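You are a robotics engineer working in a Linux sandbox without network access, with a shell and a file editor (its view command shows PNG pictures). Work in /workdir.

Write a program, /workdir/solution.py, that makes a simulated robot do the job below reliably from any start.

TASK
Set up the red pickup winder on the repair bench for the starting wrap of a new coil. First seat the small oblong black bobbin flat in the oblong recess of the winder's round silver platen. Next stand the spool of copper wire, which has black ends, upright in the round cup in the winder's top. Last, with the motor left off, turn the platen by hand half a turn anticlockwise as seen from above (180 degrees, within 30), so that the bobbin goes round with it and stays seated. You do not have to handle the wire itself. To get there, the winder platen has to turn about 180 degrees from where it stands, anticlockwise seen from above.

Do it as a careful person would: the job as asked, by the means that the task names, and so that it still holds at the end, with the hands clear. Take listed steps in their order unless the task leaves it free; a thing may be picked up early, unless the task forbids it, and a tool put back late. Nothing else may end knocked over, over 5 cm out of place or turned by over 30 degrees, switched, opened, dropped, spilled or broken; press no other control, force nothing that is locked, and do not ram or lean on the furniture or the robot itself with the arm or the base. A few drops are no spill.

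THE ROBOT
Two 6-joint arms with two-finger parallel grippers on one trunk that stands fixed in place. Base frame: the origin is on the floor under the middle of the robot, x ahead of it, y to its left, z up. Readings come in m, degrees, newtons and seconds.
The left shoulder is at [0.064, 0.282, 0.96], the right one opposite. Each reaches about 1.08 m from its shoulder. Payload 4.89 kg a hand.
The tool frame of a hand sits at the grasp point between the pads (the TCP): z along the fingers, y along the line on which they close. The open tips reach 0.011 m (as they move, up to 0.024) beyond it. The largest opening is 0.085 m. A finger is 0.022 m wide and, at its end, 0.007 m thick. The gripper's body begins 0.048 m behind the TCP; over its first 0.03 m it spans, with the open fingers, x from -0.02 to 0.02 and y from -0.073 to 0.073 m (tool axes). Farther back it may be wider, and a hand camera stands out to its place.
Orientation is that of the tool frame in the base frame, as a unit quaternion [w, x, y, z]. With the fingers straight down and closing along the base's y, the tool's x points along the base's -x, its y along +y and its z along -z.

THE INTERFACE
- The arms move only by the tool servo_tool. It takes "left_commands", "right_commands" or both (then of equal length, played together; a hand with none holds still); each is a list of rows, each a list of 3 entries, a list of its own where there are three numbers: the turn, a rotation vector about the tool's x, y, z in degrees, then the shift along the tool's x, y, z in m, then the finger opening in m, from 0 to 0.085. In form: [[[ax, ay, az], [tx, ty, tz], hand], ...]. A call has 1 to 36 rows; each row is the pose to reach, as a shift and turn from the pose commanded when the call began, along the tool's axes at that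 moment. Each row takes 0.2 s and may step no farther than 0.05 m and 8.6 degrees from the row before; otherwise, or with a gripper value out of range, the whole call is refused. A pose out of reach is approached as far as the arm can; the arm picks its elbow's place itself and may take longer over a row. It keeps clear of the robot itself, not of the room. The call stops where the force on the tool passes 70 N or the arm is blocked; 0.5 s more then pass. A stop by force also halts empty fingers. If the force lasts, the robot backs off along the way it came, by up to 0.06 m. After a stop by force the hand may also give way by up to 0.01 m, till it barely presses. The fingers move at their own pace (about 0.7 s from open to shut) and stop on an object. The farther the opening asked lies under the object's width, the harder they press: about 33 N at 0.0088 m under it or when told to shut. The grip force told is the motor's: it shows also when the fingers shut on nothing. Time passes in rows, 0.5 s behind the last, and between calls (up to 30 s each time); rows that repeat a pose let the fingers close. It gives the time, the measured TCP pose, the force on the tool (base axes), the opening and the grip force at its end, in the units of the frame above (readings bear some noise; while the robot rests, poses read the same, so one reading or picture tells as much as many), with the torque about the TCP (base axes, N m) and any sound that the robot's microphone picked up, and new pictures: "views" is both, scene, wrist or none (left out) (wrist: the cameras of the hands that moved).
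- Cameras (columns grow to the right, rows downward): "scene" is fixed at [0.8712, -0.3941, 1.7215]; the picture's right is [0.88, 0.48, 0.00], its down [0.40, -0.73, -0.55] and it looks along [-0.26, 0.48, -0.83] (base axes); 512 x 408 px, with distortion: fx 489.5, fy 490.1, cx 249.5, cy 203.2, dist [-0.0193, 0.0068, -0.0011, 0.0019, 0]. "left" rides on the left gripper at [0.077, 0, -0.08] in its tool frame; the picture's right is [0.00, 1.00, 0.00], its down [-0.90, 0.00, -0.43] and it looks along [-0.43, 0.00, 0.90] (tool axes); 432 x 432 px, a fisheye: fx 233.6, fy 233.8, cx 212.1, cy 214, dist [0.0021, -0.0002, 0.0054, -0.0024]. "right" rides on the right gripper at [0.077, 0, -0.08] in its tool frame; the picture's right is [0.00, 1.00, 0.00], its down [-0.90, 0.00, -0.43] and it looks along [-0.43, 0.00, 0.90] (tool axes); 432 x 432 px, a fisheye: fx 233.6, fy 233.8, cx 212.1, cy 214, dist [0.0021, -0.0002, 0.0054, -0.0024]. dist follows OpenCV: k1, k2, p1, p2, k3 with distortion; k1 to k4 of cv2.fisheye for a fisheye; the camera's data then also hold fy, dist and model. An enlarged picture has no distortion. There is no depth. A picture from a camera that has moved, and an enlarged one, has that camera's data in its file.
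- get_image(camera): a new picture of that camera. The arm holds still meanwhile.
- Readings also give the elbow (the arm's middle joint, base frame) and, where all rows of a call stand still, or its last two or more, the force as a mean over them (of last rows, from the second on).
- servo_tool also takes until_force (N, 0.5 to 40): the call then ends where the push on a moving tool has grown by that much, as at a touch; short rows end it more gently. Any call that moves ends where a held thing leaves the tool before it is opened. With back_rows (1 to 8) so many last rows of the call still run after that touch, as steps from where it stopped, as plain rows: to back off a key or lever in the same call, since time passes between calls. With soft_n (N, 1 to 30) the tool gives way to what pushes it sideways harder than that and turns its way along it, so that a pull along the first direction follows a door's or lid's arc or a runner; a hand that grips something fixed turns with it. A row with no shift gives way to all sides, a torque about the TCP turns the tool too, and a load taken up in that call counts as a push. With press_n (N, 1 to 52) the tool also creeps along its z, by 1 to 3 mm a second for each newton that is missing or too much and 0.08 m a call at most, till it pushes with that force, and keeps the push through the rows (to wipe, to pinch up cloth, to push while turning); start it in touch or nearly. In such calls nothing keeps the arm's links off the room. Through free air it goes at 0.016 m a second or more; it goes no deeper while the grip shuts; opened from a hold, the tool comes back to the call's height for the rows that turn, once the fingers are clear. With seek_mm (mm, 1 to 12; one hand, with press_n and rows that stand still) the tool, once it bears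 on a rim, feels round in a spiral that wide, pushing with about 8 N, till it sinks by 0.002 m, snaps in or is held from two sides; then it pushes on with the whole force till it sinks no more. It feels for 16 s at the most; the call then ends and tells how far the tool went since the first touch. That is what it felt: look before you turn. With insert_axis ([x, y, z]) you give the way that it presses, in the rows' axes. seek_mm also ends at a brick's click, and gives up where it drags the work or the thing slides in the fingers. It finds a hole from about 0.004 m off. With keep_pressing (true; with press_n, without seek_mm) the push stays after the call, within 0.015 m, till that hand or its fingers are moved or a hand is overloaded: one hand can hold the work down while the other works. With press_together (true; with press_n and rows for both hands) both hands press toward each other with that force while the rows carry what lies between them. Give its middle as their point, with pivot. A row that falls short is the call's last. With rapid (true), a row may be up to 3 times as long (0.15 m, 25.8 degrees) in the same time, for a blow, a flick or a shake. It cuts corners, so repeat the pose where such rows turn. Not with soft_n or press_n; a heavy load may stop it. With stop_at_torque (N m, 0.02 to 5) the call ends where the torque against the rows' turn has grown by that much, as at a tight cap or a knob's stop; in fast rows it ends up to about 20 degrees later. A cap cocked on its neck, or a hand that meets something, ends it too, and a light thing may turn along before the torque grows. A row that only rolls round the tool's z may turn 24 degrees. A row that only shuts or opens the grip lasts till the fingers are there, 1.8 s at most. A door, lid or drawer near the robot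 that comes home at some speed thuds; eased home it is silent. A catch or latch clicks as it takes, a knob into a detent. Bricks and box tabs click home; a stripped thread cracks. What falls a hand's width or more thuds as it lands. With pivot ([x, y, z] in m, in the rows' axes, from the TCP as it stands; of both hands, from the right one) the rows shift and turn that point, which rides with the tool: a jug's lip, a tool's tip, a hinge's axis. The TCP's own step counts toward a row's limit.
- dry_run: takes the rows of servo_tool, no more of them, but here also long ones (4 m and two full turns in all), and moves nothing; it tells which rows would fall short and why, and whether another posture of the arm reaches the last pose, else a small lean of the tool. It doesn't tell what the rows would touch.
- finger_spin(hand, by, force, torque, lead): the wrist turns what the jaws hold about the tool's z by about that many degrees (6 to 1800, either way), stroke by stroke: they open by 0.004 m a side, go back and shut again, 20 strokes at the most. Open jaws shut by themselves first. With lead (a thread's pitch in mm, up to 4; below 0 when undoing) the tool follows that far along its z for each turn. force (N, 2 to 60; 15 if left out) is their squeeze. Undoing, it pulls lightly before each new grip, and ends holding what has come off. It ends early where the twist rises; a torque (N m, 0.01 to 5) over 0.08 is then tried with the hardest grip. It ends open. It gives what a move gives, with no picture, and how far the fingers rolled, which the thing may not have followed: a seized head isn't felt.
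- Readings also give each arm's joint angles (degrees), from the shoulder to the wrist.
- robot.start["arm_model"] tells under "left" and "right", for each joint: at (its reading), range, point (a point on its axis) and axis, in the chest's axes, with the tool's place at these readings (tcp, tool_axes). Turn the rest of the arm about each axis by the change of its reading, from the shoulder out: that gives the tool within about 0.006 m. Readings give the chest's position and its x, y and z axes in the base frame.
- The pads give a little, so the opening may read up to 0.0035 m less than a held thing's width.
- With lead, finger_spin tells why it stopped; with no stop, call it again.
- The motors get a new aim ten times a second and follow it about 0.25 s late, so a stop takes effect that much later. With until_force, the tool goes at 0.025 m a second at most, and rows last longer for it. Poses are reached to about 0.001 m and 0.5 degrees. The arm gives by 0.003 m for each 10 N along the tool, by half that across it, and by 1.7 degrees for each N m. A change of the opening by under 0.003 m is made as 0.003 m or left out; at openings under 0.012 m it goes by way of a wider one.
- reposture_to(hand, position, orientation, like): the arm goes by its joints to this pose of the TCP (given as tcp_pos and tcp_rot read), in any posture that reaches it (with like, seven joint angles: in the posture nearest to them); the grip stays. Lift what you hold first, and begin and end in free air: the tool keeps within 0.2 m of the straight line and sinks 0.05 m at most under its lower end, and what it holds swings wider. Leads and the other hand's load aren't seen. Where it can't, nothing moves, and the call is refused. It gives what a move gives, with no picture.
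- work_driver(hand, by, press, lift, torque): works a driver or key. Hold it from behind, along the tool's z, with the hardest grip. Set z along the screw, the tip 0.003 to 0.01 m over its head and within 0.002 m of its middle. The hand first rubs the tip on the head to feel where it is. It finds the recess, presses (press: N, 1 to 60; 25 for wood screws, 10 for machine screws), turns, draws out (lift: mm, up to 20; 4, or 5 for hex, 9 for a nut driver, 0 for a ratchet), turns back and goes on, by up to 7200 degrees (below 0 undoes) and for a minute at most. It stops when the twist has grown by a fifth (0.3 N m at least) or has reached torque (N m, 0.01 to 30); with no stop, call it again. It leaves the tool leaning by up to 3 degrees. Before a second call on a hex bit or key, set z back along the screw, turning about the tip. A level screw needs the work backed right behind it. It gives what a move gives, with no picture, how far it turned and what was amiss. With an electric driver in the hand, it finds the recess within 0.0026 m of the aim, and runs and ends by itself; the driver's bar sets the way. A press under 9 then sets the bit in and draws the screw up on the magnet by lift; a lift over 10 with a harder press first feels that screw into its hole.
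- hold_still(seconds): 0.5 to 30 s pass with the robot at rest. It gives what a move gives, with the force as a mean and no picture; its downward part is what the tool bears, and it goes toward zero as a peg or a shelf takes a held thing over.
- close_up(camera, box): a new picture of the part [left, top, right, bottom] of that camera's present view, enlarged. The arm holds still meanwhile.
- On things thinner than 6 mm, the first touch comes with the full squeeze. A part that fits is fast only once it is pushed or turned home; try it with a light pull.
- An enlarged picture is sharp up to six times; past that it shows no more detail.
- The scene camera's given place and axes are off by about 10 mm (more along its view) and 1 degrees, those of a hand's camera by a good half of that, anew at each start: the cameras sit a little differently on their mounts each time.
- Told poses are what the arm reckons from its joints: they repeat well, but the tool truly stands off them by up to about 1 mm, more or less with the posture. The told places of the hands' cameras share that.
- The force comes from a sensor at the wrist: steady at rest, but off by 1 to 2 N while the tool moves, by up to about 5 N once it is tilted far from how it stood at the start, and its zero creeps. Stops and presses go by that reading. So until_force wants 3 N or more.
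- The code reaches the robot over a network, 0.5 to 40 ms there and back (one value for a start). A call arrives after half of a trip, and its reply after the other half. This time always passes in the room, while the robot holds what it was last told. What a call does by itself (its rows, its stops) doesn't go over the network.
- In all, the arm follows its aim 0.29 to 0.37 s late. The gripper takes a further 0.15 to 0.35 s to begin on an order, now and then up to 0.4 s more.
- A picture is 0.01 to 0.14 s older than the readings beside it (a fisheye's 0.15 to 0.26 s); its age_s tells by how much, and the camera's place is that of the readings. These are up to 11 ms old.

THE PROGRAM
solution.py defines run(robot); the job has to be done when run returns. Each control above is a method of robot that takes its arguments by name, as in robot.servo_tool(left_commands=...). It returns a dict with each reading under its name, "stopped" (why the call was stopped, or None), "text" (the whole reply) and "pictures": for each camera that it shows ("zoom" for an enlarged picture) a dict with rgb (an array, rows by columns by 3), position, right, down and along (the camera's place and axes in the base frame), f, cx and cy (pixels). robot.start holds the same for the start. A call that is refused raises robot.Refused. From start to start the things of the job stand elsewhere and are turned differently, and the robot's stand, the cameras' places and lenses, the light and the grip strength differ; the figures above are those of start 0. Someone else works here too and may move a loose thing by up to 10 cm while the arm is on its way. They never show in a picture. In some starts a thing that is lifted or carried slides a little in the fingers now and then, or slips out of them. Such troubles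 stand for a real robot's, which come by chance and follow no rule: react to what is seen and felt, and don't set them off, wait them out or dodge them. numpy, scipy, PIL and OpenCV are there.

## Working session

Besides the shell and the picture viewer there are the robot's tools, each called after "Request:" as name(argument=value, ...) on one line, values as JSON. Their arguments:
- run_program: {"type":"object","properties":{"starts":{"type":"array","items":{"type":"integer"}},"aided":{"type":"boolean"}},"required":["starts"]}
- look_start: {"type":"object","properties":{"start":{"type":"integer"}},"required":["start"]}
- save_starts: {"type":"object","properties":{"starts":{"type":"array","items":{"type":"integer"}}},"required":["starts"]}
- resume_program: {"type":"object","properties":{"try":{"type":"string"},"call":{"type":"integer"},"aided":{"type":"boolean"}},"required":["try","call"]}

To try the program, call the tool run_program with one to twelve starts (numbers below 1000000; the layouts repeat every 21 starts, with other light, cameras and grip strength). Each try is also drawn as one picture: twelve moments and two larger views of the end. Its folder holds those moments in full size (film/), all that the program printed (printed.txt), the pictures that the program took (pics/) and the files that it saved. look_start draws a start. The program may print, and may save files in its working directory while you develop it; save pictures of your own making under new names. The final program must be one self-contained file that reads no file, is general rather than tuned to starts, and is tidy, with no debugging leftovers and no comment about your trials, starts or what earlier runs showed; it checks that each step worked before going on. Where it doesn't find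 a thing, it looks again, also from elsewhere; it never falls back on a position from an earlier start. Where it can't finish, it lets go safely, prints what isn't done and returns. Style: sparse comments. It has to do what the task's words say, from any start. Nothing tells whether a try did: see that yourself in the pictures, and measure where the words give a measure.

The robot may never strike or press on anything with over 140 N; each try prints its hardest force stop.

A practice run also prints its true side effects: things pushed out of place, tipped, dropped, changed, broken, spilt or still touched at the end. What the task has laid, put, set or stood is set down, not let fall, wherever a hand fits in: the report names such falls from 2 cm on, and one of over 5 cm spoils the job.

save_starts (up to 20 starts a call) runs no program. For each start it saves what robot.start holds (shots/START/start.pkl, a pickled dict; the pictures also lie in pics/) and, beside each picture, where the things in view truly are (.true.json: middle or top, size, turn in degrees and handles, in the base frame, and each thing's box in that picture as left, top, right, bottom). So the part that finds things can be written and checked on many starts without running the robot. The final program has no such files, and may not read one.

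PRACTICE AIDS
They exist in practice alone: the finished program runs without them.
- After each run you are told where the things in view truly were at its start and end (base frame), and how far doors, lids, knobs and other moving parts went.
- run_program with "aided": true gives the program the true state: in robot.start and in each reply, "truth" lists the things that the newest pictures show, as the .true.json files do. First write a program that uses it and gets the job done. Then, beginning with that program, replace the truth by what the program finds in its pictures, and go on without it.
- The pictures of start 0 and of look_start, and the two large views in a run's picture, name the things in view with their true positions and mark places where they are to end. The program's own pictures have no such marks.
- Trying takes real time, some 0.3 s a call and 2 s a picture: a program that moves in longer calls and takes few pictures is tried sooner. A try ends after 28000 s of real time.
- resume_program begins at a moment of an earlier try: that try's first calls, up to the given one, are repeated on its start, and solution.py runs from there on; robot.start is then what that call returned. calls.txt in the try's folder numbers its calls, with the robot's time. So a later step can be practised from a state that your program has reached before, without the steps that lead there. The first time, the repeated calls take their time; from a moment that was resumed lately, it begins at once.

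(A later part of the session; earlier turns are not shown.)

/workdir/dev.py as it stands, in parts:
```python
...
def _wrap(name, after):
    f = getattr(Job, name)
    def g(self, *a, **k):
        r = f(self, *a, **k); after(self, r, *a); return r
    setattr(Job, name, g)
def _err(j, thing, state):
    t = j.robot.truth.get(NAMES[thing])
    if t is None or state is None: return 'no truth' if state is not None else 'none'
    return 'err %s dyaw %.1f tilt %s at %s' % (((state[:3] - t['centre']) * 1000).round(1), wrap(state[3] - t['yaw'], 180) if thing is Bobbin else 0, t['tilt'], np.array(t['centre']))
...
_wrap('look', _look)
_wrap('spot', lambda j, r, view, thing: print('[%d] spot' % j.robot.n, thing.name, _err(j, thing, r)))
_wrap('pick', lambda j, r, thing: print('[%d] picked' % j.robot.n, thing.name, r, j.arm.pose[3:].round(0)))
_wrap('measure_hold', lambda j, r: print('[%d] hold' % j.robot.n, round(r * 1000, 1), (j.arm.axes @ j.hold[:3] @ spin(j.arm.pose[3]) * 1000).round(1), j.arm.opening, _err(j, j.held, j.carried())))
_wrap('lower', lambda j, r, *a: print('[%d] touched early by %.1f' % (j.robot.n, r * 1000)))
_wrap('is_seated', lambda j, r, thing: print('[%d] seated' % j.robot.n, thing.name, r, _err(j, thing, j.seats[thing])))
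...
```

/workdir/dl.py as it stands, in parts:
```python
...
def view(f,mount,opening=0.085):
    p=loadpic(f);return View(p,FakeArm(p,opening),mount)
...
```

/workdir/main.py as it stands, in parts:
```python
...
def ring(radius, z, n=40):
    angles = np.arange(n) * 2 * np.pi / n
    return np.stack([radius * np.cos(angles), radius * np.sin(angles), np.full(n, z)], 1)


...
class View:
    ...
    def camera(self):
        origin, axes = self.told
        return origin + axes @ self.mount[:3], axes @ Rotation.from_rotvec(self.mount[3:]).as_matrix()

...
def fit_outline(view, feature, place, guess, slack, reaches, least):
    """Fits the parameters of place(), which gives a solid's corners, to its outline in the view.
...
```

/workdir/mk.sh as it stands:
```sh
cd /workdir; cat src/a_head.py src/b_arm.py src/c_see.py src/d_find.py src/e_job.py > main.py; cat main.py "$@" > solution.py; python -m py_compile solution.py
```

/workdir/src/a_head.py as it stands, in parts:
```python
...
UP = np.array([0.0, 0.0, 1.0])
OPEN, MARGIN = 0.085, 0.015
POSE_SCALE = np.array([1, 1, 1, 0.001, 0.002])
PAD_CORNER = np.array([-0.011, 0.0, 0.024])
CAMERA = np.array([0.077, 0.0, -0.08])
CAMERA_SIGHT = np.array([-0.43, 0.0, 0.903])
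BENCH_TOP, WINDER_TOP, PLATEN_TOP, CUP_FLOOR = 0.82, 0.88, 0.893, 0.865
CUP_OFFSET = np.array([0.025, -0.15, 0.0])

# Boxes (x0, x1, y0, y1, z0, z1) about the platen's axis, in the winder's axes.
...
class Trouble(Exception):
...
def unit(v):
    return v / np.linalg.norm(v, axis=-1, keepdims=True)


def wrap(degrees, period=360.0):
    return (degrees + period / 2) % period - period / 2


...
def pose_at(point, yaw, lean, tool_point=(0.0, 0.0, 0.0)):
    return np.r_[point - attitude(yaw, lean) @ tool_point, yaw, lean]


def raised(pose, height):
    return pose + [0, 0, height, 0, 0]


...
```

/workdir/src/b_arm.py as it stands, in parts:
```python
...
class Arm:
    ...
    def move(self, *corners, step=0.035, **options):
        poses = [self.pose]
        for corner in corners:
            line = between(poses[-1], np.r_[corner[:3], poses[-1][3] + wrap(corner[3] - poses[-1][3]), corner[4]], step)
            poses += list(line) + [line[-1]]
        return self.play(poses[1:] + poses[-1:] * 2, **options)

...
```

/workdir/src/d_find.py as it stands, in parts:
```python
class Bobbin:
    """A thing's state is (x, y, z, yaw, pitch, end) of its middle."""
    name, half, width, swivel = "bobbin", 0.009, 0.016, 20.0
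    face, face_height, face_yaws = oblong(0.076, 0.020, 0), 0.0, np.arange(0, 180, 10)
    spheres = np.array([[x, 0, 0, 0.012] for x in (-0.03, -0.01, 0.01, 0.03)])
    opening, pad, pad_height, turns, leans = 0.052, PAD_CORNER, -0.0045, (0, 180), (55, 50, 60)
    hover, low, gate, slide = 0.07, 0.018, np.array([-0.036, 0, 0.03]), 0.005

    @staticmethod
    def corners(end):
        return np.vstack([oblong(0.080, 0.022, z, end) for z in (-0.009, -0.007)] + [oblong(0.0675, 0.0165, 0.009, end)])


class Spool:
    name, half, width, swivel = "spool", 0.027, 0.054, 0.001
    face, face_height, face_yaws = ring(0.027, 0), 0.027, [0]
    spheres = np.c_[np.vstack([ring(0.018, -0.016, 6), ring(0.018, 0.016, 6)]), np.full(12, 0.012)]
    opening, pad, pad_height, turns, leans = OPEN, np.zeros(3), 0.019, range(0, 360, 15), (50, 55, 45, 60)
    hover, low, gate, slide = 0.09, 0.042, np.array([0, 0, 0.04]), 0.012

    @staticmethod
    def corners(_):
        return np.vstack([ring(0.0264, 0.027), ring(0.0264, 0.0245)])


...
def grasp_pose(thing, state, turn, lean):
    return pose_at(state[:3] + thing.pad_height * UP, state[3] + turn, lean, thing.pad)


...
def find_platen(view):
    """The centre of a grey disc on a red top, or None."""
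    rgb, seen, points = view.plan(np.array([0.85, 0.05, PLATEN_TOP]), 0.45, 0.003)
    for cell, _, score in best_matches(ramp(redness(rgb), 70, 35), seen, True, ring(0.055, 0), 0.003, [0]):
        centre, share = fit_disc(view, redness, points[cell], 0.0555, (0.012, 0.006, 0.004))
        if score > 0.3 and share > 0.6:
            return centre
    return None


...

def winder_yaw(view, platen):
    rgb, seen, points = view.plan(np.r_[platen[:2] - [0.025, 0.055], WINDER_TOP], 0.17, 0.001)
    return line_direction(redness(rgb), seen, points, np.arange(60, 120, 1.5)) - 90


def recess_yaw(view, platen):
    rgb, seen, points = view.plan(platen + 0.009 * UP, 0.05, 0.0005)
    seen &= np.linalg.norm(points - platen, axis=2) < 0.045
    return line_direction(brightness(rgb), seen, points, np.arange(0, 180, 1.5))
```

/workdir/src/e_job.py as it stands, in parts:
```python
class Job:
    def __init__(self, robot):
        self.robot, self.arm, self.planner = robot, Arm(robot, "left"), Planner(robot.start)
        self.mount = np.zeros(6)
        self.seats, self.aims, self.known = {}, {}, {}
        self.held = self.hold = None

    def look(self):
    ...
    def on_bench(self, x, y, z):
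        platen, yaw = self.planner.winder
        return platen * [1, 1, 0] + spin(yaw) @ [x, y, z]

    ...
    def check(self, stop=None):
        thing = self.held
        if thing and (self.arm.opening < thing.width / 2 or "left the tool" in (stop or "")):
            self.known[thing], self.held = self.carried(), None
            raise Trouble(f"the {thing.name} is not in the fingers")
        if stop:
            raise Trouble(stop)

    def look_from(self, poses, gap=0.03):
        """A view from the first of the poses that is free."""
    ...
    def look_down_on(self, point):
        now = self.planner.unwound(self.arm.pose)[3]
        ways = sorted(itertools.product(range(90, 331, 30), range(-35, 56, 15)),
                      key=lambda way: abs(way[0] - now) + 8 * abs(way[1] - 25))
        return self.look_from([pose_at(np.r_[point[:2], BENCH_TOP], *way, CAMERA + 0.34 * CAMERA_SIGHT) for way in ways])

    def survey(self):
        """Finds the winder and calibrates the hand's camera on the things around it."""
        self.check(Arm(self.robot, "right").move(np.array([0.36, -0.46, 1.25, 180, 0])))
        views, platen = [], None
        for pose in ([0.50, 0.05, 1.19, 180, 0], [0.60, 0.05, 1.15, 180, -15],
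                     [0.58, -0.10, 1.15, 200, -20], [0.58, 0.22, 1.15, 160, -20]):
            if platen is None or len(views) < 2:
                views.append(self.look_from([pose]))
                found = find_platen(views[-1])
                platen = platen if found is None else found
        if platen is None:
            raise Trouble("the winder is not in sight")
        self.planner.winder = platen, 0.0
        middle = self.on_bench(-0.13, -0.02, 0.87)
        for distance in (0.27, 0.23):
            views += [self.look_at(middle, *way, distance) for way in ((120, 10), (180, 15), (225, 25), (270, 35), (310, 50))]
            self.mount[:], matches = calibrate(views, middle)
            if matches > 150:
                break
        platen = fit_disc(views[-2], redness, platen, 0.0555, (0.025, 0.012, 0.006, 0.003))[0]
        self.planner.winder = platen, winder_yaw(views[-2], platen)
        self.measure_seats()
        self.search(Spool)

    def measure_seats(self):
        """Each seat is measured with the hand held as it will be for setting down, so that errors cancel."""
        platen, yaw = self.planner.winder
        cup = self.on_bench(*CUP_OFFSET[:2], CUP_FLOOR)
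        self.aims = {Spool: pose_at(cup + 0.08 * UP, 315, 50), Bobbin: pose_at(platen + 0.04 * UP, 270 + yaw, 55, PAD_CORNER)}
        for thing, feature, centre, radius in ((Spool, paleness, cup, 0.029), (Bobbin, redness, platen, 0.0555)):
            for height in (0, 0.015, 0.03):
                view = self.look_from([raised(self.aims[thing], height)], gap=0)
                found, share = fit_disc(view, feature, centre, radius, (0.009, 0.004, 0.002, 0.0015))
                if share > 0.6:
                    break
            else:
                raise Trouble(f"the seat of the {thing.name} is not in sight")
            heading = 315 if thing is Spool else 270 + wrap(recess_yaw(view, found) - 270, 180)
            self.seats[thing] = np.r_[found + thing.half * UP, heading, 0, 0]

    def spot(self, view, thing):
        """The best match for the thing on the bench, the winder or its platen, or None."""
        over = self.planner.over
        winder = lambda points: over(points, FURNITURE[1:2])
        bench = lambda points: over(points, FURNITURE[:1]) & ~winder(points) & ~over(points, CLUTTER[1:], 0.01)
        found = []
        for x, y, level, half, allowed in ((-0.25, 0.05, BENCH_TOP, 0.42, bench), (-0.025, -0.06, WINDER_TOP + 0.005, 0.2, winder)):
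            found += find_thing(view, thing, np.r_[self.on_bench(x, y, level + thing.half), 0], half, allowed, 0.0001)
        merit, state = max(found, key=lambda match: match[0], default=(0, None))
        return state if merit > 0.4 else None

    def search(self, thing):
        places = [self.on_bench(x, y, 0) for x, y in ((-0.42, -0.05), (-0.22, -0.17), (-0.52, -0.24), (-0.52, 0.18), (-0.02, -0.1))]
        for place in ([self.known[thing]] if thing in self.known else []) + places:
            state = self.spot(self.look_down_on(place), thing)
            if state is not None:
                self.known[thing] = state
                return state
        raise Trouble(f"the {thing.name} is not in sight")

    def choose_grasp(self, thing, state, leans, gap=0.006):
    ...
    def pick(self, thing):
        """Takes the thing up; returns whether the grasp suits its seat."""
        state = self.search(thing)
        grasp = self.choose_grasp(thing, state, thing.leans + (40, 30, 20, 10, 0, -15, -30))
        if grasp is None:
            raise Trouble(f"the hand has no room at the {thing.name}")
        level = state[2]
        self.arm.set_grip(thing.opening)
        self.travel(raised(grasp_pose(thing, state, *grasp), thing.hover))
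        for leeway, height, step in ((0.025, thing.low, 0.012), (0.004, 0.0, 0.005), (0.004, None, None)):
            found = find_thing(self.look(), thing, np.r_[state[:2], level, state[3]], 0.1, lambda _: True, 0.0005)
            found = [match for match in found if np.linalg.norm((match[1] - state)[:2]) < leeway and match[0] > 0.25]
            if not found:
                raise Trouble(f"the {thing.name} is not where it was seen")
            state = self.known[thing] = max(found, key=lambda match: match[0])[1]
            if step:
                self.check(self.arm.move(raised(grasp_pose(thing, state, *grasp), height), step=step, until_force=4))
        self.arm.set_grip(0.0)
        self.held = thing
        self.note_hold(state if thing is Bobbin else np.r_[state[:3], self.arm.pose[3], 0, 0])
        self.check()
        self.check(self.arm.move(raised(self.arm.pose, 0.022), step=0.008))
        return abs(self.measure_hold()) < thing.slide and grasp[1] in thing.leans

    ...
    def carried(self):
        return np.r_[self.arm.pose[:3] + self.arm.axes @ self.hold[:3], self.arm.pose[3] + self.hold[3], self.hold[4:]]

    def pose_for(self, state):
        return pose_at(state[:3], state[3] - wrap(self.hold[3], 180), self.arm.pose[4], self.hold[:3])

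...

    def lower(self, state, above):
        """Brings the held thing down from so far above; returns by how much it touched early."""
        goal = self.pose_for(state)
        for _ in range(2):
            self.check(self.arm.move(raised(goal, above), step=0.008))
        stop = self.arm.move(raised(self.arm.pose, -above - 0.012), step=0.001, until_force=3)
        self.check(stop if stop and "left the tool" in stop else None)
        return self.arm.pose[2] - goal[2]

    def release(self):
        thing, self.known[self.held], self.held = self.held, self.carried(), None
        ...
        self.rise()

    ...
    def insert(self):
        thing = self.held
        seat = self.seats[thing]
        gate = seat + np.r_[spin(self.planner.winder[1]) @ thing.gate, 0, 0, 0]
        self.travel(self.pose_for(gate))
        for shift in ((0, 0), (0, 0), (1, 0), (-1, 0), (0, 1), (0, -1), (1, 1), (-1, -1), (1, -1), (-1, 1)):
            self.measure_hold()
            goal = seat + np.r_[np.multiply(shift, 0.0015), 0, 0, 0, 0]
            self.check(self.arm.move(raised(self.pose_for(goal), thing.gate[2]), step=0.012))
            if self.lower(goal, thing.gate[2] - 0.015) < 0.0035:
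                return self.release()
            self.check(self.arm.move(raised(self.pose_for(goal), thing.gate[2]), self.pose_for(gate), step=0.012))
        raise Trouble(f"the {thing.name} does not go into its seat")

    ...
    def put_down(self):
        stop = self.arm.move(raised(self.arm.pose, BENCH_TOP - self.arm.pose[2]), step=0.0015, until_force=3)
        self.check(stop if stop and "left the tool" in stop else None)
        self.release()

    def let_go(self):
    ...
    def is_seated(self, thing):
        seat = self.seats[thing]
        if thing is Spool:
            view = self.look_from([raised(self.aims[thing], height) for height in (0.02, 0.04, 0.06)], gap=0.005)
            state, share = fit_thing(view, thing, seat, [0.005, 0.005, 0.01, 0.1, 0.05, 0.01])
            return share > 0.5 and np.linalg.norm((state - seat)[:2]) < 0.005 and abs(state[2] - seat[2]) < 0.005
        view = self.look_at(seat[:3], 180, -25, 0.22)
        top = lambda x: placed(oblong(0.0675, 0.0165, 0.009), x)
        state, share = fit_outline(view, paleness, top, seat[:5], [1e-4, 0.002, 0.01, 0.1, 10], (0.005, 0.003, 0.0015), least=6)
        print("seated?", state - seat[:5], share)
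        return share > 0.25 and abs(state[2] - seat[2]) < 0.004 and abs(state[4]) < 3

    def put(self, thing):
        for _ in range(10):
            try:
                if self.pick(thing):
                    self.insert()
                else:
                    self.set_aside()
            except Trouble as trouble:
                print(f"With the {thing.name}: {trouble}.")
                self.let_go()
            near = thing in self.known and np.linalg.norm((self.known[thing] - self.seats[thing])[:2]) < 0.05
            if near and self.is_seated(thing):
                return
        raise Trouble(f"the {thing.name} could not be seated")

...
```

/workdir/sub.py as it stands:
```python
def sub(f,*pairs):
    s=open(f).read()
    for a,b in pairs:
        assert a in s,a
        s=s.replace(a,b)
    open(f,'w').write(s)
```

View /workdir/pics/a.png

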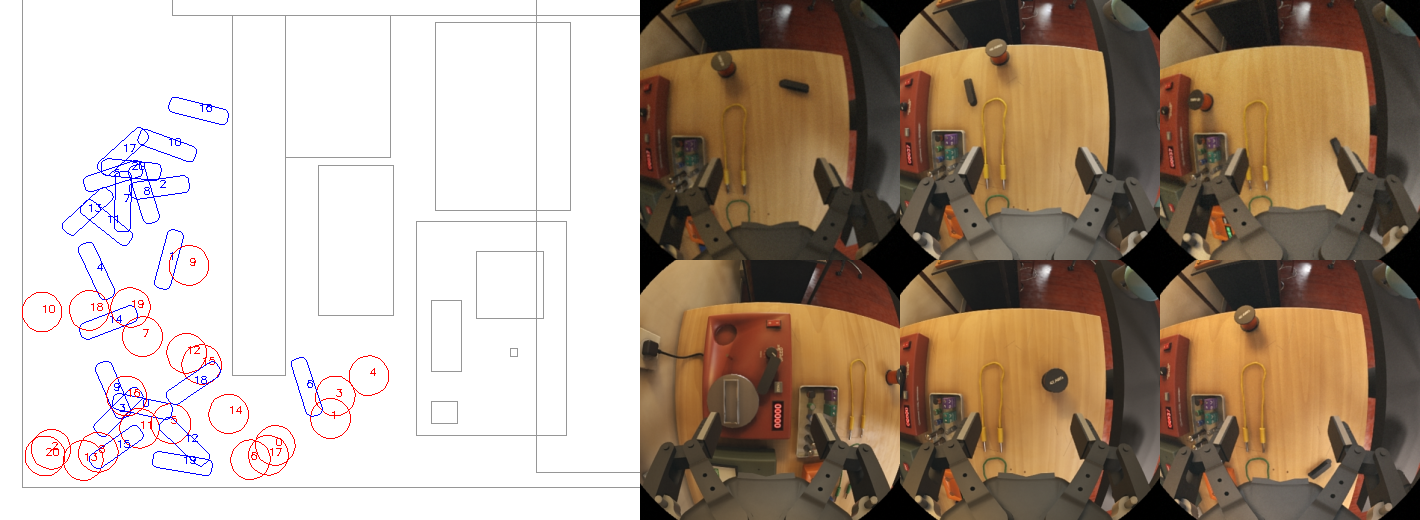

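```bash
cd /workdir && python - <<'E'
from sub import sub
sub('src/e_job.py',
('''        ways = sorted(itertools.product(range(90, 331, 30), range(-35, 56, 15)),
                      key=lambda way: abs(way[0] - now) + 8 * abs(way[1] - 25))
        return self.look_from([pose_at(np.r_[point[:2], BENCH_TOP], *way, CAMERA + 0.34 * CAMERA_SIGHT) for way in ways])
''','''        ways = sorted(itertools.product(range(90, 331, 30), range(-35, 56, 15)),
                      key=lambda way: abs(way[0] - now) + 8 * abs(way[1] - 10))
        return self.look_from([pose_at(np.r_[point[:2], BENCH_TOP], *way, CAMERA + [-0.06, 0, 0.33]) for way in ways])
'''),
('''        for thing, feature, centre, radius in ((Spool, paleness, cup, 0.029), (Bobbin, redness, platen, 0.0555)):
''','''        for thing, feature, centre, radius in ((Bobbin, redness, platen, PLATEN_RADIUS), (Spool, paleness, cup, 0.029)):
'''),
('''            heading = 315 if thing is Spool else 270 + wrap(recess_yaw(view, found) - 270, 180)
            self.seats[thing] = np.r_[found + thing.half * UP, heading, 0, 0]
''','''            self.seats[thing] = np.r_[found + thing.half * UP, 315, 0, 0]
            if thing is Bobbin:
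                self.mount[:3] += range_error(view, found)
                self.seats[thing][3] = 270 + wrap(recess_yaw(view, found) - 270, 180)
'''),
('platen, 0.0555, (0.025','platen, PLATEN_RADIUS, (0.025'),
('''        """The best match for the thing on the bench, the winder or its platen, or None."""
''','''        """(merit, state) of matches for the thing on the bench, the winder or its platen."""
'''),
('''        merit, state = max(found, key=lambda match: match[0], default=(0, None))
        return state if merit > 0.4 else None
''','''        return [match for match in found if unit(view.camera()[0] - match[1][:3])[2] > 0.67]
'''),
('''        places = [self.on_bench(x, y, 0) for x, y in ((-0.42, -0.05), (-0.22, -0.17), (-0.52, -0.24), (-0.52, 0.18), (-0.02, -0.1))]
        for place in ([self.known[thing]] if thing in self.known else []) + places:
            state = self.spot(self.look_down_on(place), thing)
            if state is not None:
                self.known[thing] = state
                return state
        raise Trouble(f"the {thing.name} is not in sight")
''','''        """Looks round till the thing is plain to see; else takes the best match that has not misled before."""
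        places = [self.on_bench(x, y, 0) for x, y in ((-0.48, -0.1), (-0.22, -0.15), (-0.48, 0.14), (-0.03, -0.06), (-0.55, 0.32))]
        found = []
        for place in ([self.known[thing]] if thing in self.known else []) + places:
            found += [(merit, state) for merit, state in self.spot(self.look_down_on(place), thing)
                      if merit > thing.sure or all(np.linalg.norm(state[:2] - tried) > 0.02 for tried in self.tried)]
            merit, state = max(found, key=lambda match: match[0], default=(0, None))
            if merit > thing.sure:
                break
        if merit < thing.sure / 2:
            raise Trouble(f"the {thing.name} is not in sight")
        self.known[thing] = state
        return state
'''),
('''        self.held = self.hold = None
''','''        self.held, self.hold, self.tried = None, None, []
'''),
('''            if not found:
                raise Trouble(f"the {thing.name} is not where it was seen")
''','''            if not found:
                self.tried.append(state[:2])
                raise Trouble(f"the {thing.name} is not where it was seen")
'''),
('''                self.check(self.arm.move(raised(grasp_pose(thing, state, *grasp), height), step=step, until_force=4))
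''','''                goal = raised(grasp_pose(thing, state, *grasp), height)
                stop = self.arm.move(goal, step=step, until_force=4)
                if stop:
                    self.check(stop if self.arm.pose[2] - goal[2] > 0.008 else self.arm.move(raised(self.arm.pose, 0.002)))
'''),
('''    def lower(self, state, above):
        """Brings the held thing down from so far above; returns by how much it touched early."""
        goal = self.pose_for(state)
        for _ in range(2):
            self.check(self.arm.move(raised(goal, above), step=0.008))
        stop = self.arm.move(raised(self.arm.pose, -above - 0.012), step=0.001, until_force=3)
        self.check(stop if stop and "left the tool" in stop else None)
        return self.arm.pose[2] - goal[2]
''','''    def lower(self, depth):
        """Lowers the held thing till it touches."""
        stop = self.arm.move(raised(self.arm.pose, -depth), step=0.001, until_force=3)
        self.check(stop if stop and SLIPPED in stop else None)
'''),
('''            goal = seat + np.r_[np.multiply(shift, 0.0015), 0, 0, 0, 0]
            self.check(self.arm.move(raised(self.pose_for(goal), thing.gate[2]), step=0.012))
            if self.lower(goal, thing.gate[2] - 0.015) < 0.0035:
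                return self.release()
            self.check(self.arm.move(raised(self.pose_for(goal), thing.gate[2]), self.pose_for(gate), step=0.012))
''','''            goal = self.pose_for(seat + np.r_[np.multiply(shift, 0.0015), 0, 0, 0, 0])
            above = raised(goal, thing.gate[2])
            self.check(self.arm.move(above, raised(goal, thing.depth + 0.008), step=0.01))
            self.check(self.arm.move(raised(goal, thing.depth + 0.007)))
            self.lower(thing.depth + 0.02)
            over_rim = (self.arm.pose[:3] + self.arm.axes @ PAD_CORNER - seat[:3])[2] + thing.half - thing.depth
            if self.arm.pose[2] - goal[2] < 0.0035 or over_rim < 0.0015:
                return self.release()
            self.check(self.arm.move(above, self.pose_for(gate), step=0.012))
'''),
('''        stop = self.arm.move(raised(self.arm.pose, BENCH_TOP - self.arm.pose[2]), step=0.0015, until_force=3)
        self.check(stop if stop and "left the tool" in stop else None)
        self.release()
''','''        self.lower(self.arm.pose[2] - BENCH_TOP)
        self.release()
'''),
('"left the tool" in (stop or "")','SLIPPED in (stop or "")'),
('''        print("seated?", state - seat[:5], share)
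''',''),
('abs(state[2] - seat[2]) < 0.005','abs(state[2] - seat[2]) < 0.008'),
('for _ in range(10):','for _ in range(16):'),
)
sub('src/a_head.py',('CUP_OFFSET = np.array([0.025, -0.15, 0.0])\n','PLATEN_RADIUS, CUP_OFFSET = 0.0555, (0.025, -0.15)\n'),
('POSE_SCALE =','SLIPPED = "left the tool"\nPOSE_SCALE ='))
sub('src/e_job.py',('*CUP_OFFSET[:2]','*CUP_OFFSET'))
sub('src/d_find.py',
('name, half, width, swivel = "bobbin", 0.009, 0.016, 20.0','name, half, width, depth, swivel, sure = "bobbin", 0.009, 0.016, 0.0095, 20.0, 0.6'),
('name, half, width, swivel = "spool", 0.027, 0.054, 0.001','name, half, width, depth, swivel, sure = "spool", 0.027, 0.054, 0.015, 0.001, 0.42'),
('hover, low, gate, slide = 0.07, 0.018,','hover, low, gate, slide = 0.075, 0.024,'),
('points[cell], 0.0555,','points[cell], PLATEN_RADIUS,'),
('def winder_yaw(','''def range_error(view, platen):
    """The shift of the camera along its line of sight that gives the platen its true size."""
    centre = fit_outline(view, redness, lambda x: ring(PLATEN_RADIUS, 0) + x, platen, [0.02] * 3, (0.004, 0.002, 0.0015), least=3)[0]
    origin, axes = view.camera()
    return (centre - origin) @ axes * np.clip(platen[2] - centre[2], -0.005, 0.005) / (centre - origin)[2]


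def winder_yaw('''))
sub('dev.py',
('''_wrap('spot', lambda j, r, view, thing: print('[%d] spot' % j.robot.n, thing.name, _err(j, thing, r)))''',
'''_wrap('search', lambda j, r, thing: print('[%d] found' % j.robot.n, thing.name, _err(j, thing, r)))
_wrap('spot', lambda j, r, view, thing: max([m for m, _ in r] + [0]) > thing.sure or print('[%d] spot' % j.robot.n, thing.name, np.round([m for m, _ in r], 2)))'''),
('''print('[%d] touched early by %.1f' % (j.robot.n, r * 1000))''','''print('[%d] touch: corner %.1f bottom %.1f' % (j.robot.n, (j.arm.pose[:3] + j.arm.axes @ PAD_CORNER)[2] * 1000, (j.carried()[2] - j.held.half) * 1000))'''),
('''round(r * 1000, 1), (j.arm.axes''','''round(r * 1000, 1), 'pitch %.1f' % j.hold[4], (j.arm.axes'''))
E
sh mk.sh dev.py
```

```text
(no output)
```

Request:
run_program(starts=[7,14,17,19,20,8], aided=true)

```text
start 7: the program ran to its end; ended at 357 s after 166 calls; force stops 0; side effects: none; picture: runs/014_start7/film.png
truly, at the start (base frame, m): pickup bobbin middle [0.384, 0.186, 0.829], turned -91.0 degrees; winder platen recess top [0.9, 0.075, 0.893], turned -90.0 degrees; copper wire spool middle [0.41, 0.006, 0.847], turned -153.0 degrees; winder spool cup top [0.925, -0.075, 0.865], turned -90.0 degrees; winder platen middle [0.9, 0.075, 0.89], turned to -0.0 degrees (shut 0.0, open 360.0); yellow patch cable middle [0.562, 0.038, 0.823]; cable tester test button middle [0.658, 0.282, 0.868], slid to -0.0 (shut 0.0, open 0.002); pickup winder run switch middle [0.815, -0.095, 0.885], turned to -7.0 degrees (shut -7.0, open 7.0); green patch cable middle [0.562, 0.289, 0.823]; nine volt battery middle [0.671, 0.063, 0.846], turned -90.0 degrees; green patch cable second jack middle [0.54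, 0.41, 0.827], turned -179.0 degrees; green patch cable first jack middle [0.585, 0.41, 0.827], turned 0.0 degrees; pickup winder speed knob middle [0.82, -0.025, 0.888], turned to 0.0 degrees (shut 0.0, open 270.0); yellow patch cable second jack middle [0.54, 0.16, 0.827], turned -1.0 degrees; nine volt battery middle [0.671, 0.099, 0.846], turned -90.0 degrees; component tester test button middle [0.622, 0.46, 0.851], slid to -0.0 (shut 0.0, open 0.002)
truly, at the end (base frame, m): pickup bobbin middle [0.9, 0.076, 0.902], turned 88.0 degrees; winder platen recess top [0.9, 0.075, 0.893], turned 90.0 degrees; copper wire spool middle [0.926, -0.076, 0.892], turned -144.0 degrees; winder spool cup top [0.925, -0.075, 0.865], turned -90.0 degrees; winder platen middle [0.9, 0.075, 0.89], turned to 180.2 degrees (shut 0.0, open 360.0); cable tester test button middle [0.658, 0.282, 0.868], slid to -0.0 (shut 0.0, open 0.002); rechargeable aa cell middle [0.671, 0.207, 0.848], turned -90.0 degrees; yellow patch cable second jack middle [0.54, 0.16, 0.827], turned -1.0 degrees; rechargeable aa cell middle [0.671, 0.171, 0.848], turned -90.0 degrees; yellow patch cable first jack middle [0.585, 0.16, 0.827], turned -1.0 degrees; alkaline aa cell middle [0.671, 0.135, 0.848], turned -90.0 degrees; green patch cable middle [0.562, 0.289, 0.823]; six v six valve middle [0.719, 0.149, 0.865], turned -90.0 degrees; el eighty-four valve middle [0.719, 0.178, 0.86], turned -90.0 degrees; nine volt battery middle [0.671, 0.099, 0.846], turned -90.0 degrees; twelve ax seven valve middle [0.719, 0.207, 0.85], turned -90.0 degrees
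truly, parts that move: winder platen turns from 0 (shut) to 360 (open) degrees: -0 at the start, -0.1 to 180.2 on the way, 180.2 at the end; cable tester test button slides from 0 (shut) to 2 (open) mm: -0 at the start, -0 to -0 on the way, -0 at the end; pickup winder run switch turns from -7 (shut) to 7 (open) degrees: -7 at the start, -7 to -7 on the way, -7 at the end; pickup winder speed knob turns from 0 (shut) to 270 (open) degrees: 0 at the start, 0 to 0 on the way, 0 at the end; component tester test button slides from 0 (shut) to 2 (open) mm: -0 at the start, -0 to -0 on the way, -0 at the end; component tester clamp lever turns from 0 (shut) to 70 (open) degrees: 0 at the start, 0 to 0 on the way, 0 at the end; pickup winder reset button slides from 0 (shut) to 2 (open) mm: -0 at the start, -0 to -0 on the way, -0 at the end; valve tester test button slides from 0 (shut) to 2 (open) mm: -0 at the start, -0 to -0 on the way, -0 at the end

start 14: the program ran to its end; ended at 377 s after 169 calls; force stops 0; side effects: none; picture: runs/014_start14/film.png
truly, at the start (base frame, m): pickup bobbin middle [0.365, 0.025, 0.829], turned -159.0 degrees; winder platen recess top [0.9, 0.075, 0.893], turned -90.0 degrees; copper wire spool middle [0.525, -0.097, 0.847], turned -145.0 degrees; winder spool cup top [0.925, -0.075, 0.865], turned -90.0 degrees; winder platen middle [0.9, 0.075, 0.89], turned to -0.0 degrees (shut 0.0, open 360.0); cable tester test button middle [0.658, 0.282, 0.868], slid to -0.0 (shut 0.0, open 0.002); yellow patch cable second jack middle [0.54, 0.16, 0.827], turned -1.0 degrees; yellow patch cable first jack middle [0.585, 0.16, 0.827], turned -1.0 degrees; green patch cable middle [0.562, 0.289, 0.823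]; rechargeable aa cell middle [0.671, 0.207, 0.848], turned -90.0 degrees; rechargeable aa cell middle [0.671, 0.171, 0.848], turned -90.0 degrees; alkaline aa cell middle [0.671, 0.135, 0.848], turned -90.0 degrees; nine volt battery middle [0.671, 0.099, 0.846], turned -90.0 degrees; el eighty-four valve middle [0.719, 0.178, 0.86], turned -90.0 degrees; six v six valve middle [0.719, 0.149, 0.865], turned -90.0 degrees; cable tester middle [0.68, 0.32, 0.842], turned -90.0 degrees
truly, at the end (base frame, m): pickup bobbin middle [0.9, 0.074, 0.902], turned -95.0 degrees; winder platen recess top [0.9, 0.075, 0.893], turned 85.0 degrees; copper wire spool middle [0.925, -0.076, 0.892], turned -16.0 degrees; winder platen middle [0.9, 0.075, 0.89], turned to 175.2 degrees (shut 0.0, open 360.0); cable tester test button middle [0.658, 0.282, 0.868], slid to -0.0 (shut 0.0, open 0.002); rechargeable aa cell middle [0.671, 0.207, 0.848], turned -90.0 degrees; yellow patch cable second jack middle [0.54, 0.16, 0.827], turned -1.0 degrees; rechargeable aa cell middle [0.671, 0.171, 0.848], turned -90.0 degrees; yellow patch cable first jack middle [0.585, 0.16, 0.827], turned -1.0 degrees; alkaline aa cell middle [0.671, 0.135, 0.848], turned -90.0 degrees; green patch cable middle [0.562, 0.289, 0.823]; six v six valve middle [0.719, 0.149, 0.865], turned -90.0 degrees; el eighty-four valve middle [0.719, 0.178, 0.86], turned -90.0 degrees; nine volt battery middle [0.671, 0.099, 0.846], turned -90.0 degrees; twelve ax seven valve middle [0.719, 0.207, 0.85], turned -90.0 degrees; cable tester middle [0.68, 0.32, 0.842], turned -90.0 degrees
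truly, parts that move: winder platen turns from 0 (shut) to 360 (open) degrees: -0 at the start, -0 to 175.4 on the way, 175.2 at the end; cable tester test button slides from 0 (shut) to 2 (open) mm: -0 at the start, -0 to -0 on the way, -0 at the end; pickup winder reset button slides from 0 (shut) to 2 (open) mm: -0 at the start, -0 to -0 on the way, -0 at the end; pickup winder speed knob turns from 0 (shut) to 270 (open) degrees: 0 at the start, 0 to 0 on the way, 0 at the end; valve tester test button slides from 0 (shut) to 2 (open) mm: -0 at the start, -0 to -0 on the way, -0 at the end; pickup winder run switch turns from -7 (shut) to 7 (open) degrees: -7 at the start, -7 to -7 on the way, -7 at the end; valve tester needle turns from 0 (shut) to 84 (open) degrees: 0 at the start, 0 to 0 on the way, 0 at the end

start 17: the program ran to its end; ended at 201 s after 91 calls; force stops 0; side effects: none; picture: runs/014_start17/film.png
truly, at the start (base frame, m): pickup bobbin middle [0.384, 0.253, 0.829], turned -138.0 degrees; winder platen recess top [0.9, 0.075, 0.893], turned -90.0 degrees; copper wire spool middle [0.578, -0.152, 0.847], turned -142.0 degrees; winder spool cup top [0.925, -0.075, 0.865], turned -90.0 degrees; winder platen middle [0.9, 0.075, 0.89], turned to -0.0 degrees (shut 0.0, open 360.0); cable tester test button middle [0.658, 0.282, 0.868], slid to -0.0 (shut 0.0, open 0.002); rechargeable aa cell middle [0.671, 0.207, 0.848], turned -90.0 degrees; rechargeable aa cell middle [0.671, 0.171, 0.848], turned -90.0 degrees; alkaline aa cell middle [0.671, 0.135, 0.848], turned -90.0 degrees; six v six valve middle [0.719, 0.149, 0.865], turned -90.0 degrees; el eighty-four valve middle [0.719, 0.178, 0.86], turned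 -90.0 degrees; yellow patch cable first jack middle [0.585, 0.16, 0.827], turned -1.0 degrees; yellow patch cable second jack middle [0.54, 0.16, 0.827], turned -1.0 degrees; twelve ax seven valve middle [0.719, 0.207, 0.85], turned -90.0 degrees; green patch cable middle [0.562, 0.289, 0.823]; nine volt battery middle [0.671, 0.099, 0.846], turned -90.0 degrees
truly, at the end (base frame, m): pickup bobbin middle [0.901, 0.074, 0.902], turned 86.0 degrees; winder platen recess top [0.9, 0.075, 0.893], turned 86.0 degrees; copper wire spool middle [0.926, -0.076, 0.892], turned -127.0 degrees; winder spool cup top [0.925, -0.075, 0.865], turned -90.0 degrees; winder platen middle [0.9, 0.075, 0.89], turned to 176.3 degrees (shut 0.0, open 360.0); cable tester test button middle [0.658, 0.282, 0.868], slid to -0.0 (shut 0.0, open 0.002); rechargeable aa cell middle [0.671, 0.207, 0.848], turned -90.0 degrees; yellow patch cable second jack middle [0.54, 0.16, 0.827], turned -1.0 degrees; rechargeable aa cell middle [0.671, 0.171, 0.848], turned -90.0 degrees; yellow patch cable first jack middle [0.585, 0.16, 0.827], turned -1.0 degrees; alkaline aa cell middle [0.671, 0.135, 0.848], turned -90.0 degrees; green patch cable middle [0.562, 0.289, 0.823]; six v six valve middle [0.719, 0.149, 0.865], turned -90.0 degrees; el eighty-four valve middle [0.719, 0.178, 0.86], turned -90.0 degrees; nine volt battery middle [0.671, 0.099, 0.846], turned -90.0 degrees; twelve ax seven valve middle [0.719, 0.207, 0.85], turned -90.0 degrees
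truly, parts that move: winder platen turns from 0 (shut) to 360 (open) degrees: -0 at the start, -0.1 to 176.3 on the way, 176.3 at the end; cable tester test button slides from 0 (shut) to 2 (open) mm: -0 at the start, -0 to -0 on the way, -0 at the end; pickup winder reset button slides from 0 (shut) to 2 (open) mm: -0 at the start, -0 to -0 on the way, -0 at the end; pickup winder speed knob turns from 0 (shut) to 270 (open) degrees: 0 at the start, 0 to 0 on the way, 0 at the end; pickup winder run switch turns from -7 (shut) to 7 (open) degrees: -7 at the start, -7 to -7 on the way, -7 at the end; valve tester test button slides from 0 (shut) to 2 (open) mm: -0 at the start, -0 to -0 on the way, -0 at the end; valve tester needle turns from 0 (shut) to 84 (open) degrees: 0 at the start, 0 to 0 on the way, 0 at the end; component tester test button slides from 0 (shut) to 2 (open) mm: -0 at the start, -0 to -0 on the way, -0 at the end

start 19: the program ran to its end; ended at 234 s after 104 calls; force stops 0; side effects: none; picture: runs/014_start19/film.png
truly, at the start (base frame, m): pickup bobbin middle [0.413, -0.213, 0.829], turned 171.0 degrees; winder platen recess top [0.85, 0.025, 0.893], turned -90.0 degrees; copper wire spool middle [0.344, -0.005, 0.847], turned -165.0 degrees; winder spool cup top [0.875, -0.125, 0.865], turned -90.0 degrees; winder platen middle [0.85, 0.025, 0.89], turned to -0.0 degrees (shut 0.0, open 360.0); yellow patch cable second jack middle [0.49, 0.11, 0.827], turned -1.0 degrees; yellow patch cable first jack middle [0.535, 0.11, 0.827], turned -1.0 degrees; alkaline aa cell middle [0.621, 0.085, 0.848], turned -90.0 degrees; rechargeable aa cell middle [0.621, 0.121, 0.848], turned -90.0 degrees; cable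 tester test button middle [0.608, 0.232, 0.868], slid to -0.0 (shut 0.0, open 0.002); rechargeable aa cell middle [0.621, 0.157, 0.848], turned -90.0 degrees; nine volt battery middle [0.621, 0.049, 0.846], turned -90.0 degrees; yellow patch cable middle [0.512, -0.012, 0.823]; nine volt battery middle [0.621, 0.013, 0.846], turned -90.0 degrees; six v six valve middle [0.669, 0.099, 0.865], turned -90.0 degrees; green patch cable middle [0.512, 0.239, 0.823]
truly, at the end (base frame, m): pickup bobbin middle [0.85, 0.024, 0.902], turned 88.0 degrees; winder platen recess top [0.85, 0.025, 0.893], turned 87.0 degrees; copper wire spool middle [0.875, -0.126, 0.892], turned -125.0 degrees; winder spool cup top [0.875, -0.125, 0.865], turned -90.0 degrees; winder platen middle [0.85, 0.025, 0.89], turned to 177.2 degrees (shut 0.0, open 360.0); cable tester test button middle [0.608, 0.232, 0.868], slid to -0.0 (shut 0.0, open 0.002); rechargeable aa cell middle [0.621, 0.157, 0.848], turned -90.0 degrees; rechargeable aa cell middle [0.621, 0.121, 0.848], turned -90.0 degrees; cable tester middle [0.63, 0.27, 0.842], turned -90.0 degrees; el eighty-four valve middle [0.669, 0.128, 0.86], turned -90.0 degrees; green patch cable middle [0.512, 0.239, 0.823]; twelve ax seven valve middle [0.669, 0.157, 0.85], turned -90.0 degrees; six v six valve middle [0.669, 0.099, 0.865], turned -90.0 degrees; alkaline aa cell middle [0.621, 0.085, 0.848], turned -90.0 degrees; yellow patch cable first jack middle [0.535, 0.11, 0.827], turned -1.0 degrees; yellow patch cable second jack middle [0.49, 0.11, 0.827], turned -1.0 degrees
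truly, parts that move: winder platen turns from 0 (shut) to 360 (open) degrees: -0 at the start, -0 to 177.4 on the way, 177.2 at the end; cable tester test button slides from 0 (shut) to 2 (open) mm: -0 at the start, -0 to -0 on the way, -0 at the end; pickup winder reset button slides from 0 (shut) to 2 (open) mm: -0 at the start, -0 to -0 on the way, -0 at the end; pickup winder speed knob turns from 0 (shut) to 270 (open) degrees: 0 at the start, 0 to 0 on the way, 0 at the end; pickup winder run switch turns from -7 (shut) to 7 (open) degrees: -7 at the start, -7 to -7 on the way, -7 at the end; valve tester test button slides from 0 (shut) to 2 (open) mm: -0 at the start, -0 to -0 on the way, -0 at the end; valve tester needle turns from 0 (shut) to 84 (open) degrees: 0 at the start, 0 to 0 on the way, 0 at the end

start 20: the program ran to its end; ended at 239 s after 103 calls; force stops 0; side effects: none; picture: runs/014_start20/film.png
truly, at the start (base frame, m): pickup bobbin middle [0.445, 0.229, 0.829], turned 174.0 degrees; winder platen recess top [0.95, 0.075, 0.893], turned -90.0 degrees; copper wire spool middle [0.33, -0.153, 0.847], turned 6.0 degrees; winder spool cup top [0.975, -0.075, 0.865], turned -90.0 degrees; winder platen middle [0.95, 0.075, 0.89], turned to -0.0 degrees (shut 0.0, open 360.0); green patch cable middle [0.612, 0.289, 0.823]; yellow patch cable middle [0.612, 0.038, 0.823]; cable tester test button middle [0.708, 0.282, 0.868], slid to -0.0 (shut 0.0, open 0.002); green patch cable second jack middle [0.59, 0.41, 0.827], turned -179.0 degrees; yellow patch cable second jack middle [0.59, 0.16, 0.827], turned -1.0 degrees; green patch cable first jack middle [0.635, 0.41, 0.827], turned -1.0 degrees; yellow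 patch cable first jack middle [0.635, 0.16, 0.827], turned -1.0 degrees; rechargeable aa cell middle [0.721, 0.207, 0.848], turned -90.0 degrees; component tester test button middle [0.672, 0.46, 0.851], slid to -0.0 (shut 0.0, open 0.002); cable tester middle [0.73, 0.32, 0.842], turned -90.0 degrees; rechargeable aa cell middle [0.721, 0.171, 0.848], turned -90.0 degrees
truly, at the end (base frame, m): pickup bobbin middle [0.951, 0.075, 0.902], turned 90.0 degrees; winder platen recess top [0.95, 0.075, 0.893], turned 90.0 degrees; copper wire spool middle [0.975, -0.076, 0.892], turned 36.0 degrees; winder spool cup top [0.975, -0.075, 0.865], turned -90.0 degrees; winder platen middle [0.95, 0.075, 0.89], turned to 180.0 degrees (shut 0.0, open 360.0); yellow patch cable second jack middle [0.59, 0.16, 0.827], turned -1.0 degrees; cable tester test button middle [0.708, 0.282, 0.868], slid to -0.0 (shut 0.0, open 0.002); yellow patch cable first jack middle [0.635, 0.16, 0.827], turned -1.0 degrees; green patch cable middle [0.612, 0.289, 0.823]; rechargeable aa cell middle [0.721, 0.207, 0.848], turned -90.0 degrees; rechargeable aa cell middle [0.721, 0.171, 0.848], turned -90.0 degrees; alkaline aa cell middle [0.721, 0.135, 0.848], turned -90.0 degrees; nine volt battery middle [0.721, 0.099, 0.846], turned -90.0 degrees; six v six valve middle [0.769, 0.149, 0.865], turned -90.0 degrees; el eighty-four valve middle [0.769, 0.178, 0.86], turned -90.0 degrees; yellow patch cable middle [0.612, 0.038, 0.823]
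truly, parts that move: winder platen turns from 0 (shut) to 360 (open) degrees: -0 at the start, -0.1 to 180.2 on the way, 180 at the end; cable tester test button slides from 0 (shut) to 2 (open) mm: -0 at the start, -0 to -0 on the way, -0 at the end; component tester test button slides from 0 (shut) to 2 (open) mm: -0 at the start, -0 to -0 on the way, -0 at the end; component tester clamp lever turns from 0 (shut) to 70 (open) degrees: 0 at the start, 0 to 0 on the way, 0 at the end; pickup winder reset button slides from 0 (shut) to 2 (open) mm: -0 at the start, -0 to -0 on the way, -0 at the end; pickup winder speed knob turns from 0 (shut) to 270 (open) degrees: 0 at the start, 0 to 0 on the way, 0 at the end; valve tester test button slides from 0 (shut) to 2 (open) mm: -0 at the start, -0 to -0 on the way, -0 at the end; pickup winder run switch turns from -7 (shut) to 7 (open) degrees: -7 at the start, -7 to -7 on the way, -7 at the end

start 8: the program ran to its end; ended at 294 s after 135 calls; force stops 0; side effects: none; picture: runs/014_start8/film.png
truly, at the start (base frame, m): pickup bobbin middle [0.412, 0.146, 0.829], turned 108.0 degrees; winder platen recess top [0.9, 0.025, 0.893], turned -90.0 degrees; copper wire spool middle [0.351, -0.198, 0.847], turned -42.0 degrees; winder spool cup top [0.925, -0.125, 0.865], turned -90.0 degrees; winder platen middle [0.9, 0.025, 0.89], turned to -0.0 degrees (shut 0.0, open 360.0); cable tester test button middle [0.658, 0.232, 0.868], slid to -0.0 (shut 0.0, open 0.002); green patch cable middle [0.562, 0.239, 0.823]; rechargeable aa cell middle [0.671, 0.157, 0.848], turned -90.0 degrees; yellow patch cable second jack middle [0.54, 0.11, 0.827], turned -1.0 degrees; rechargeable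 aa cell middle [0.671, 0.121, 0.848], turned -90.0 degrees; yellow patch cable first jack middle [0.585, 0.11, 0.827], turned -1.0 degrees; alkaline aa cell middle [0.671, 0.085, 0.848], turned -90.0 degrees; cable tester middle [0.68, 0.27, 0.842], turned -90.0 degrees; el eighty-four valve middle [0.719, 0.128, 0.86], turned -90.0 degrees; six v six valve middle [0.719, 0.099, 0.865], turned -90.0 degrees; twelve ax seven valve middle [0.719, 0.157, 0.85], turned -90.0 degrees
truly, at the end (base frame, m): pickup bobbin middle [0.899, 0.025, 0.902], turned 83.0 degrees; winder platen recess top [0.9, 0.025, 0.893], turned 83.0 degrees; copper wire spool middle [0.926, -0.125, 0.892], turned -17.0 degrees; winder spool cup top [0.925, -0.125, 0.865], turned -90.0 degrees; winder platen middle [0.9, 0.025, 0.89], turned to 172.9 degrees (shut 0.0, open 360.0); cable tester test button middle [0.658, 0.232, 0.868], slid to -0.0 (shut 0.0, open 0.002); green patch cable middle [0.562, 0.239, 0.823]; rechargeable aa cell middle [0.671, 0.157, 0.848], turned -90.0 degrees; rechargeable aa cell middle [0.671, 0.121, 0.848], turned -90.0 degrees; yellow patch cable second jack middle [0.54, 0.11, 0.827], turned -1.0 degrees; yellow patch cable first jack middle [0.585, 0.11, 0.827], turned -1.0 degrees; cable tester middle [0.68, 0.27, 0.842], turned -90.0 degrees; alkaline aa cell middle [0.671, 0.085, 0.848], turned -90.0 degrees; el eighty-four valve middle [0.719, 0.128, 0.86], turned -90.0 degrees; six v six valve middle [0.719, 0.099, 0.865], turned -90.0 degrees; twelve ax seven valve middle [0.719, 0.157, 0.85], turned -90.0 degrees
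truly, parts that move: winder platen turns from 0 (shut) to 360 (open) degrees: -0 at the start, -0.2 to 173.1 on the way, 172.9 at the end; cable tester test button slides from 0 (shut) to 2 (open) mm: -0 at the start, -0 to -0 on the way, -0 at the end; pickup winder reset button slides from 0 (shut) to 2 (open) mm: -0 at the start, -0 to -0 on the way, -0 at the end; pickup winder speed knob turns from 0 (shut) to 270 (open) degrees: 0 at the start, 0 to 0 on the way, 0 at the end; pickup winder run switch turns from -7 (shut) to 7 (open) degrees: -7 at the start, -7 to -7 on the way, -7 at the end; valve tester test button slides from 0 (shut) to 2 (open) mm: -0 at the start, -0 to -0 on the way, -0 at the end; valve tester needle turns from 0 (shut) to 84 (open) degrees: 0 at the start, 0 to 0 on the way, 0 at the end
```

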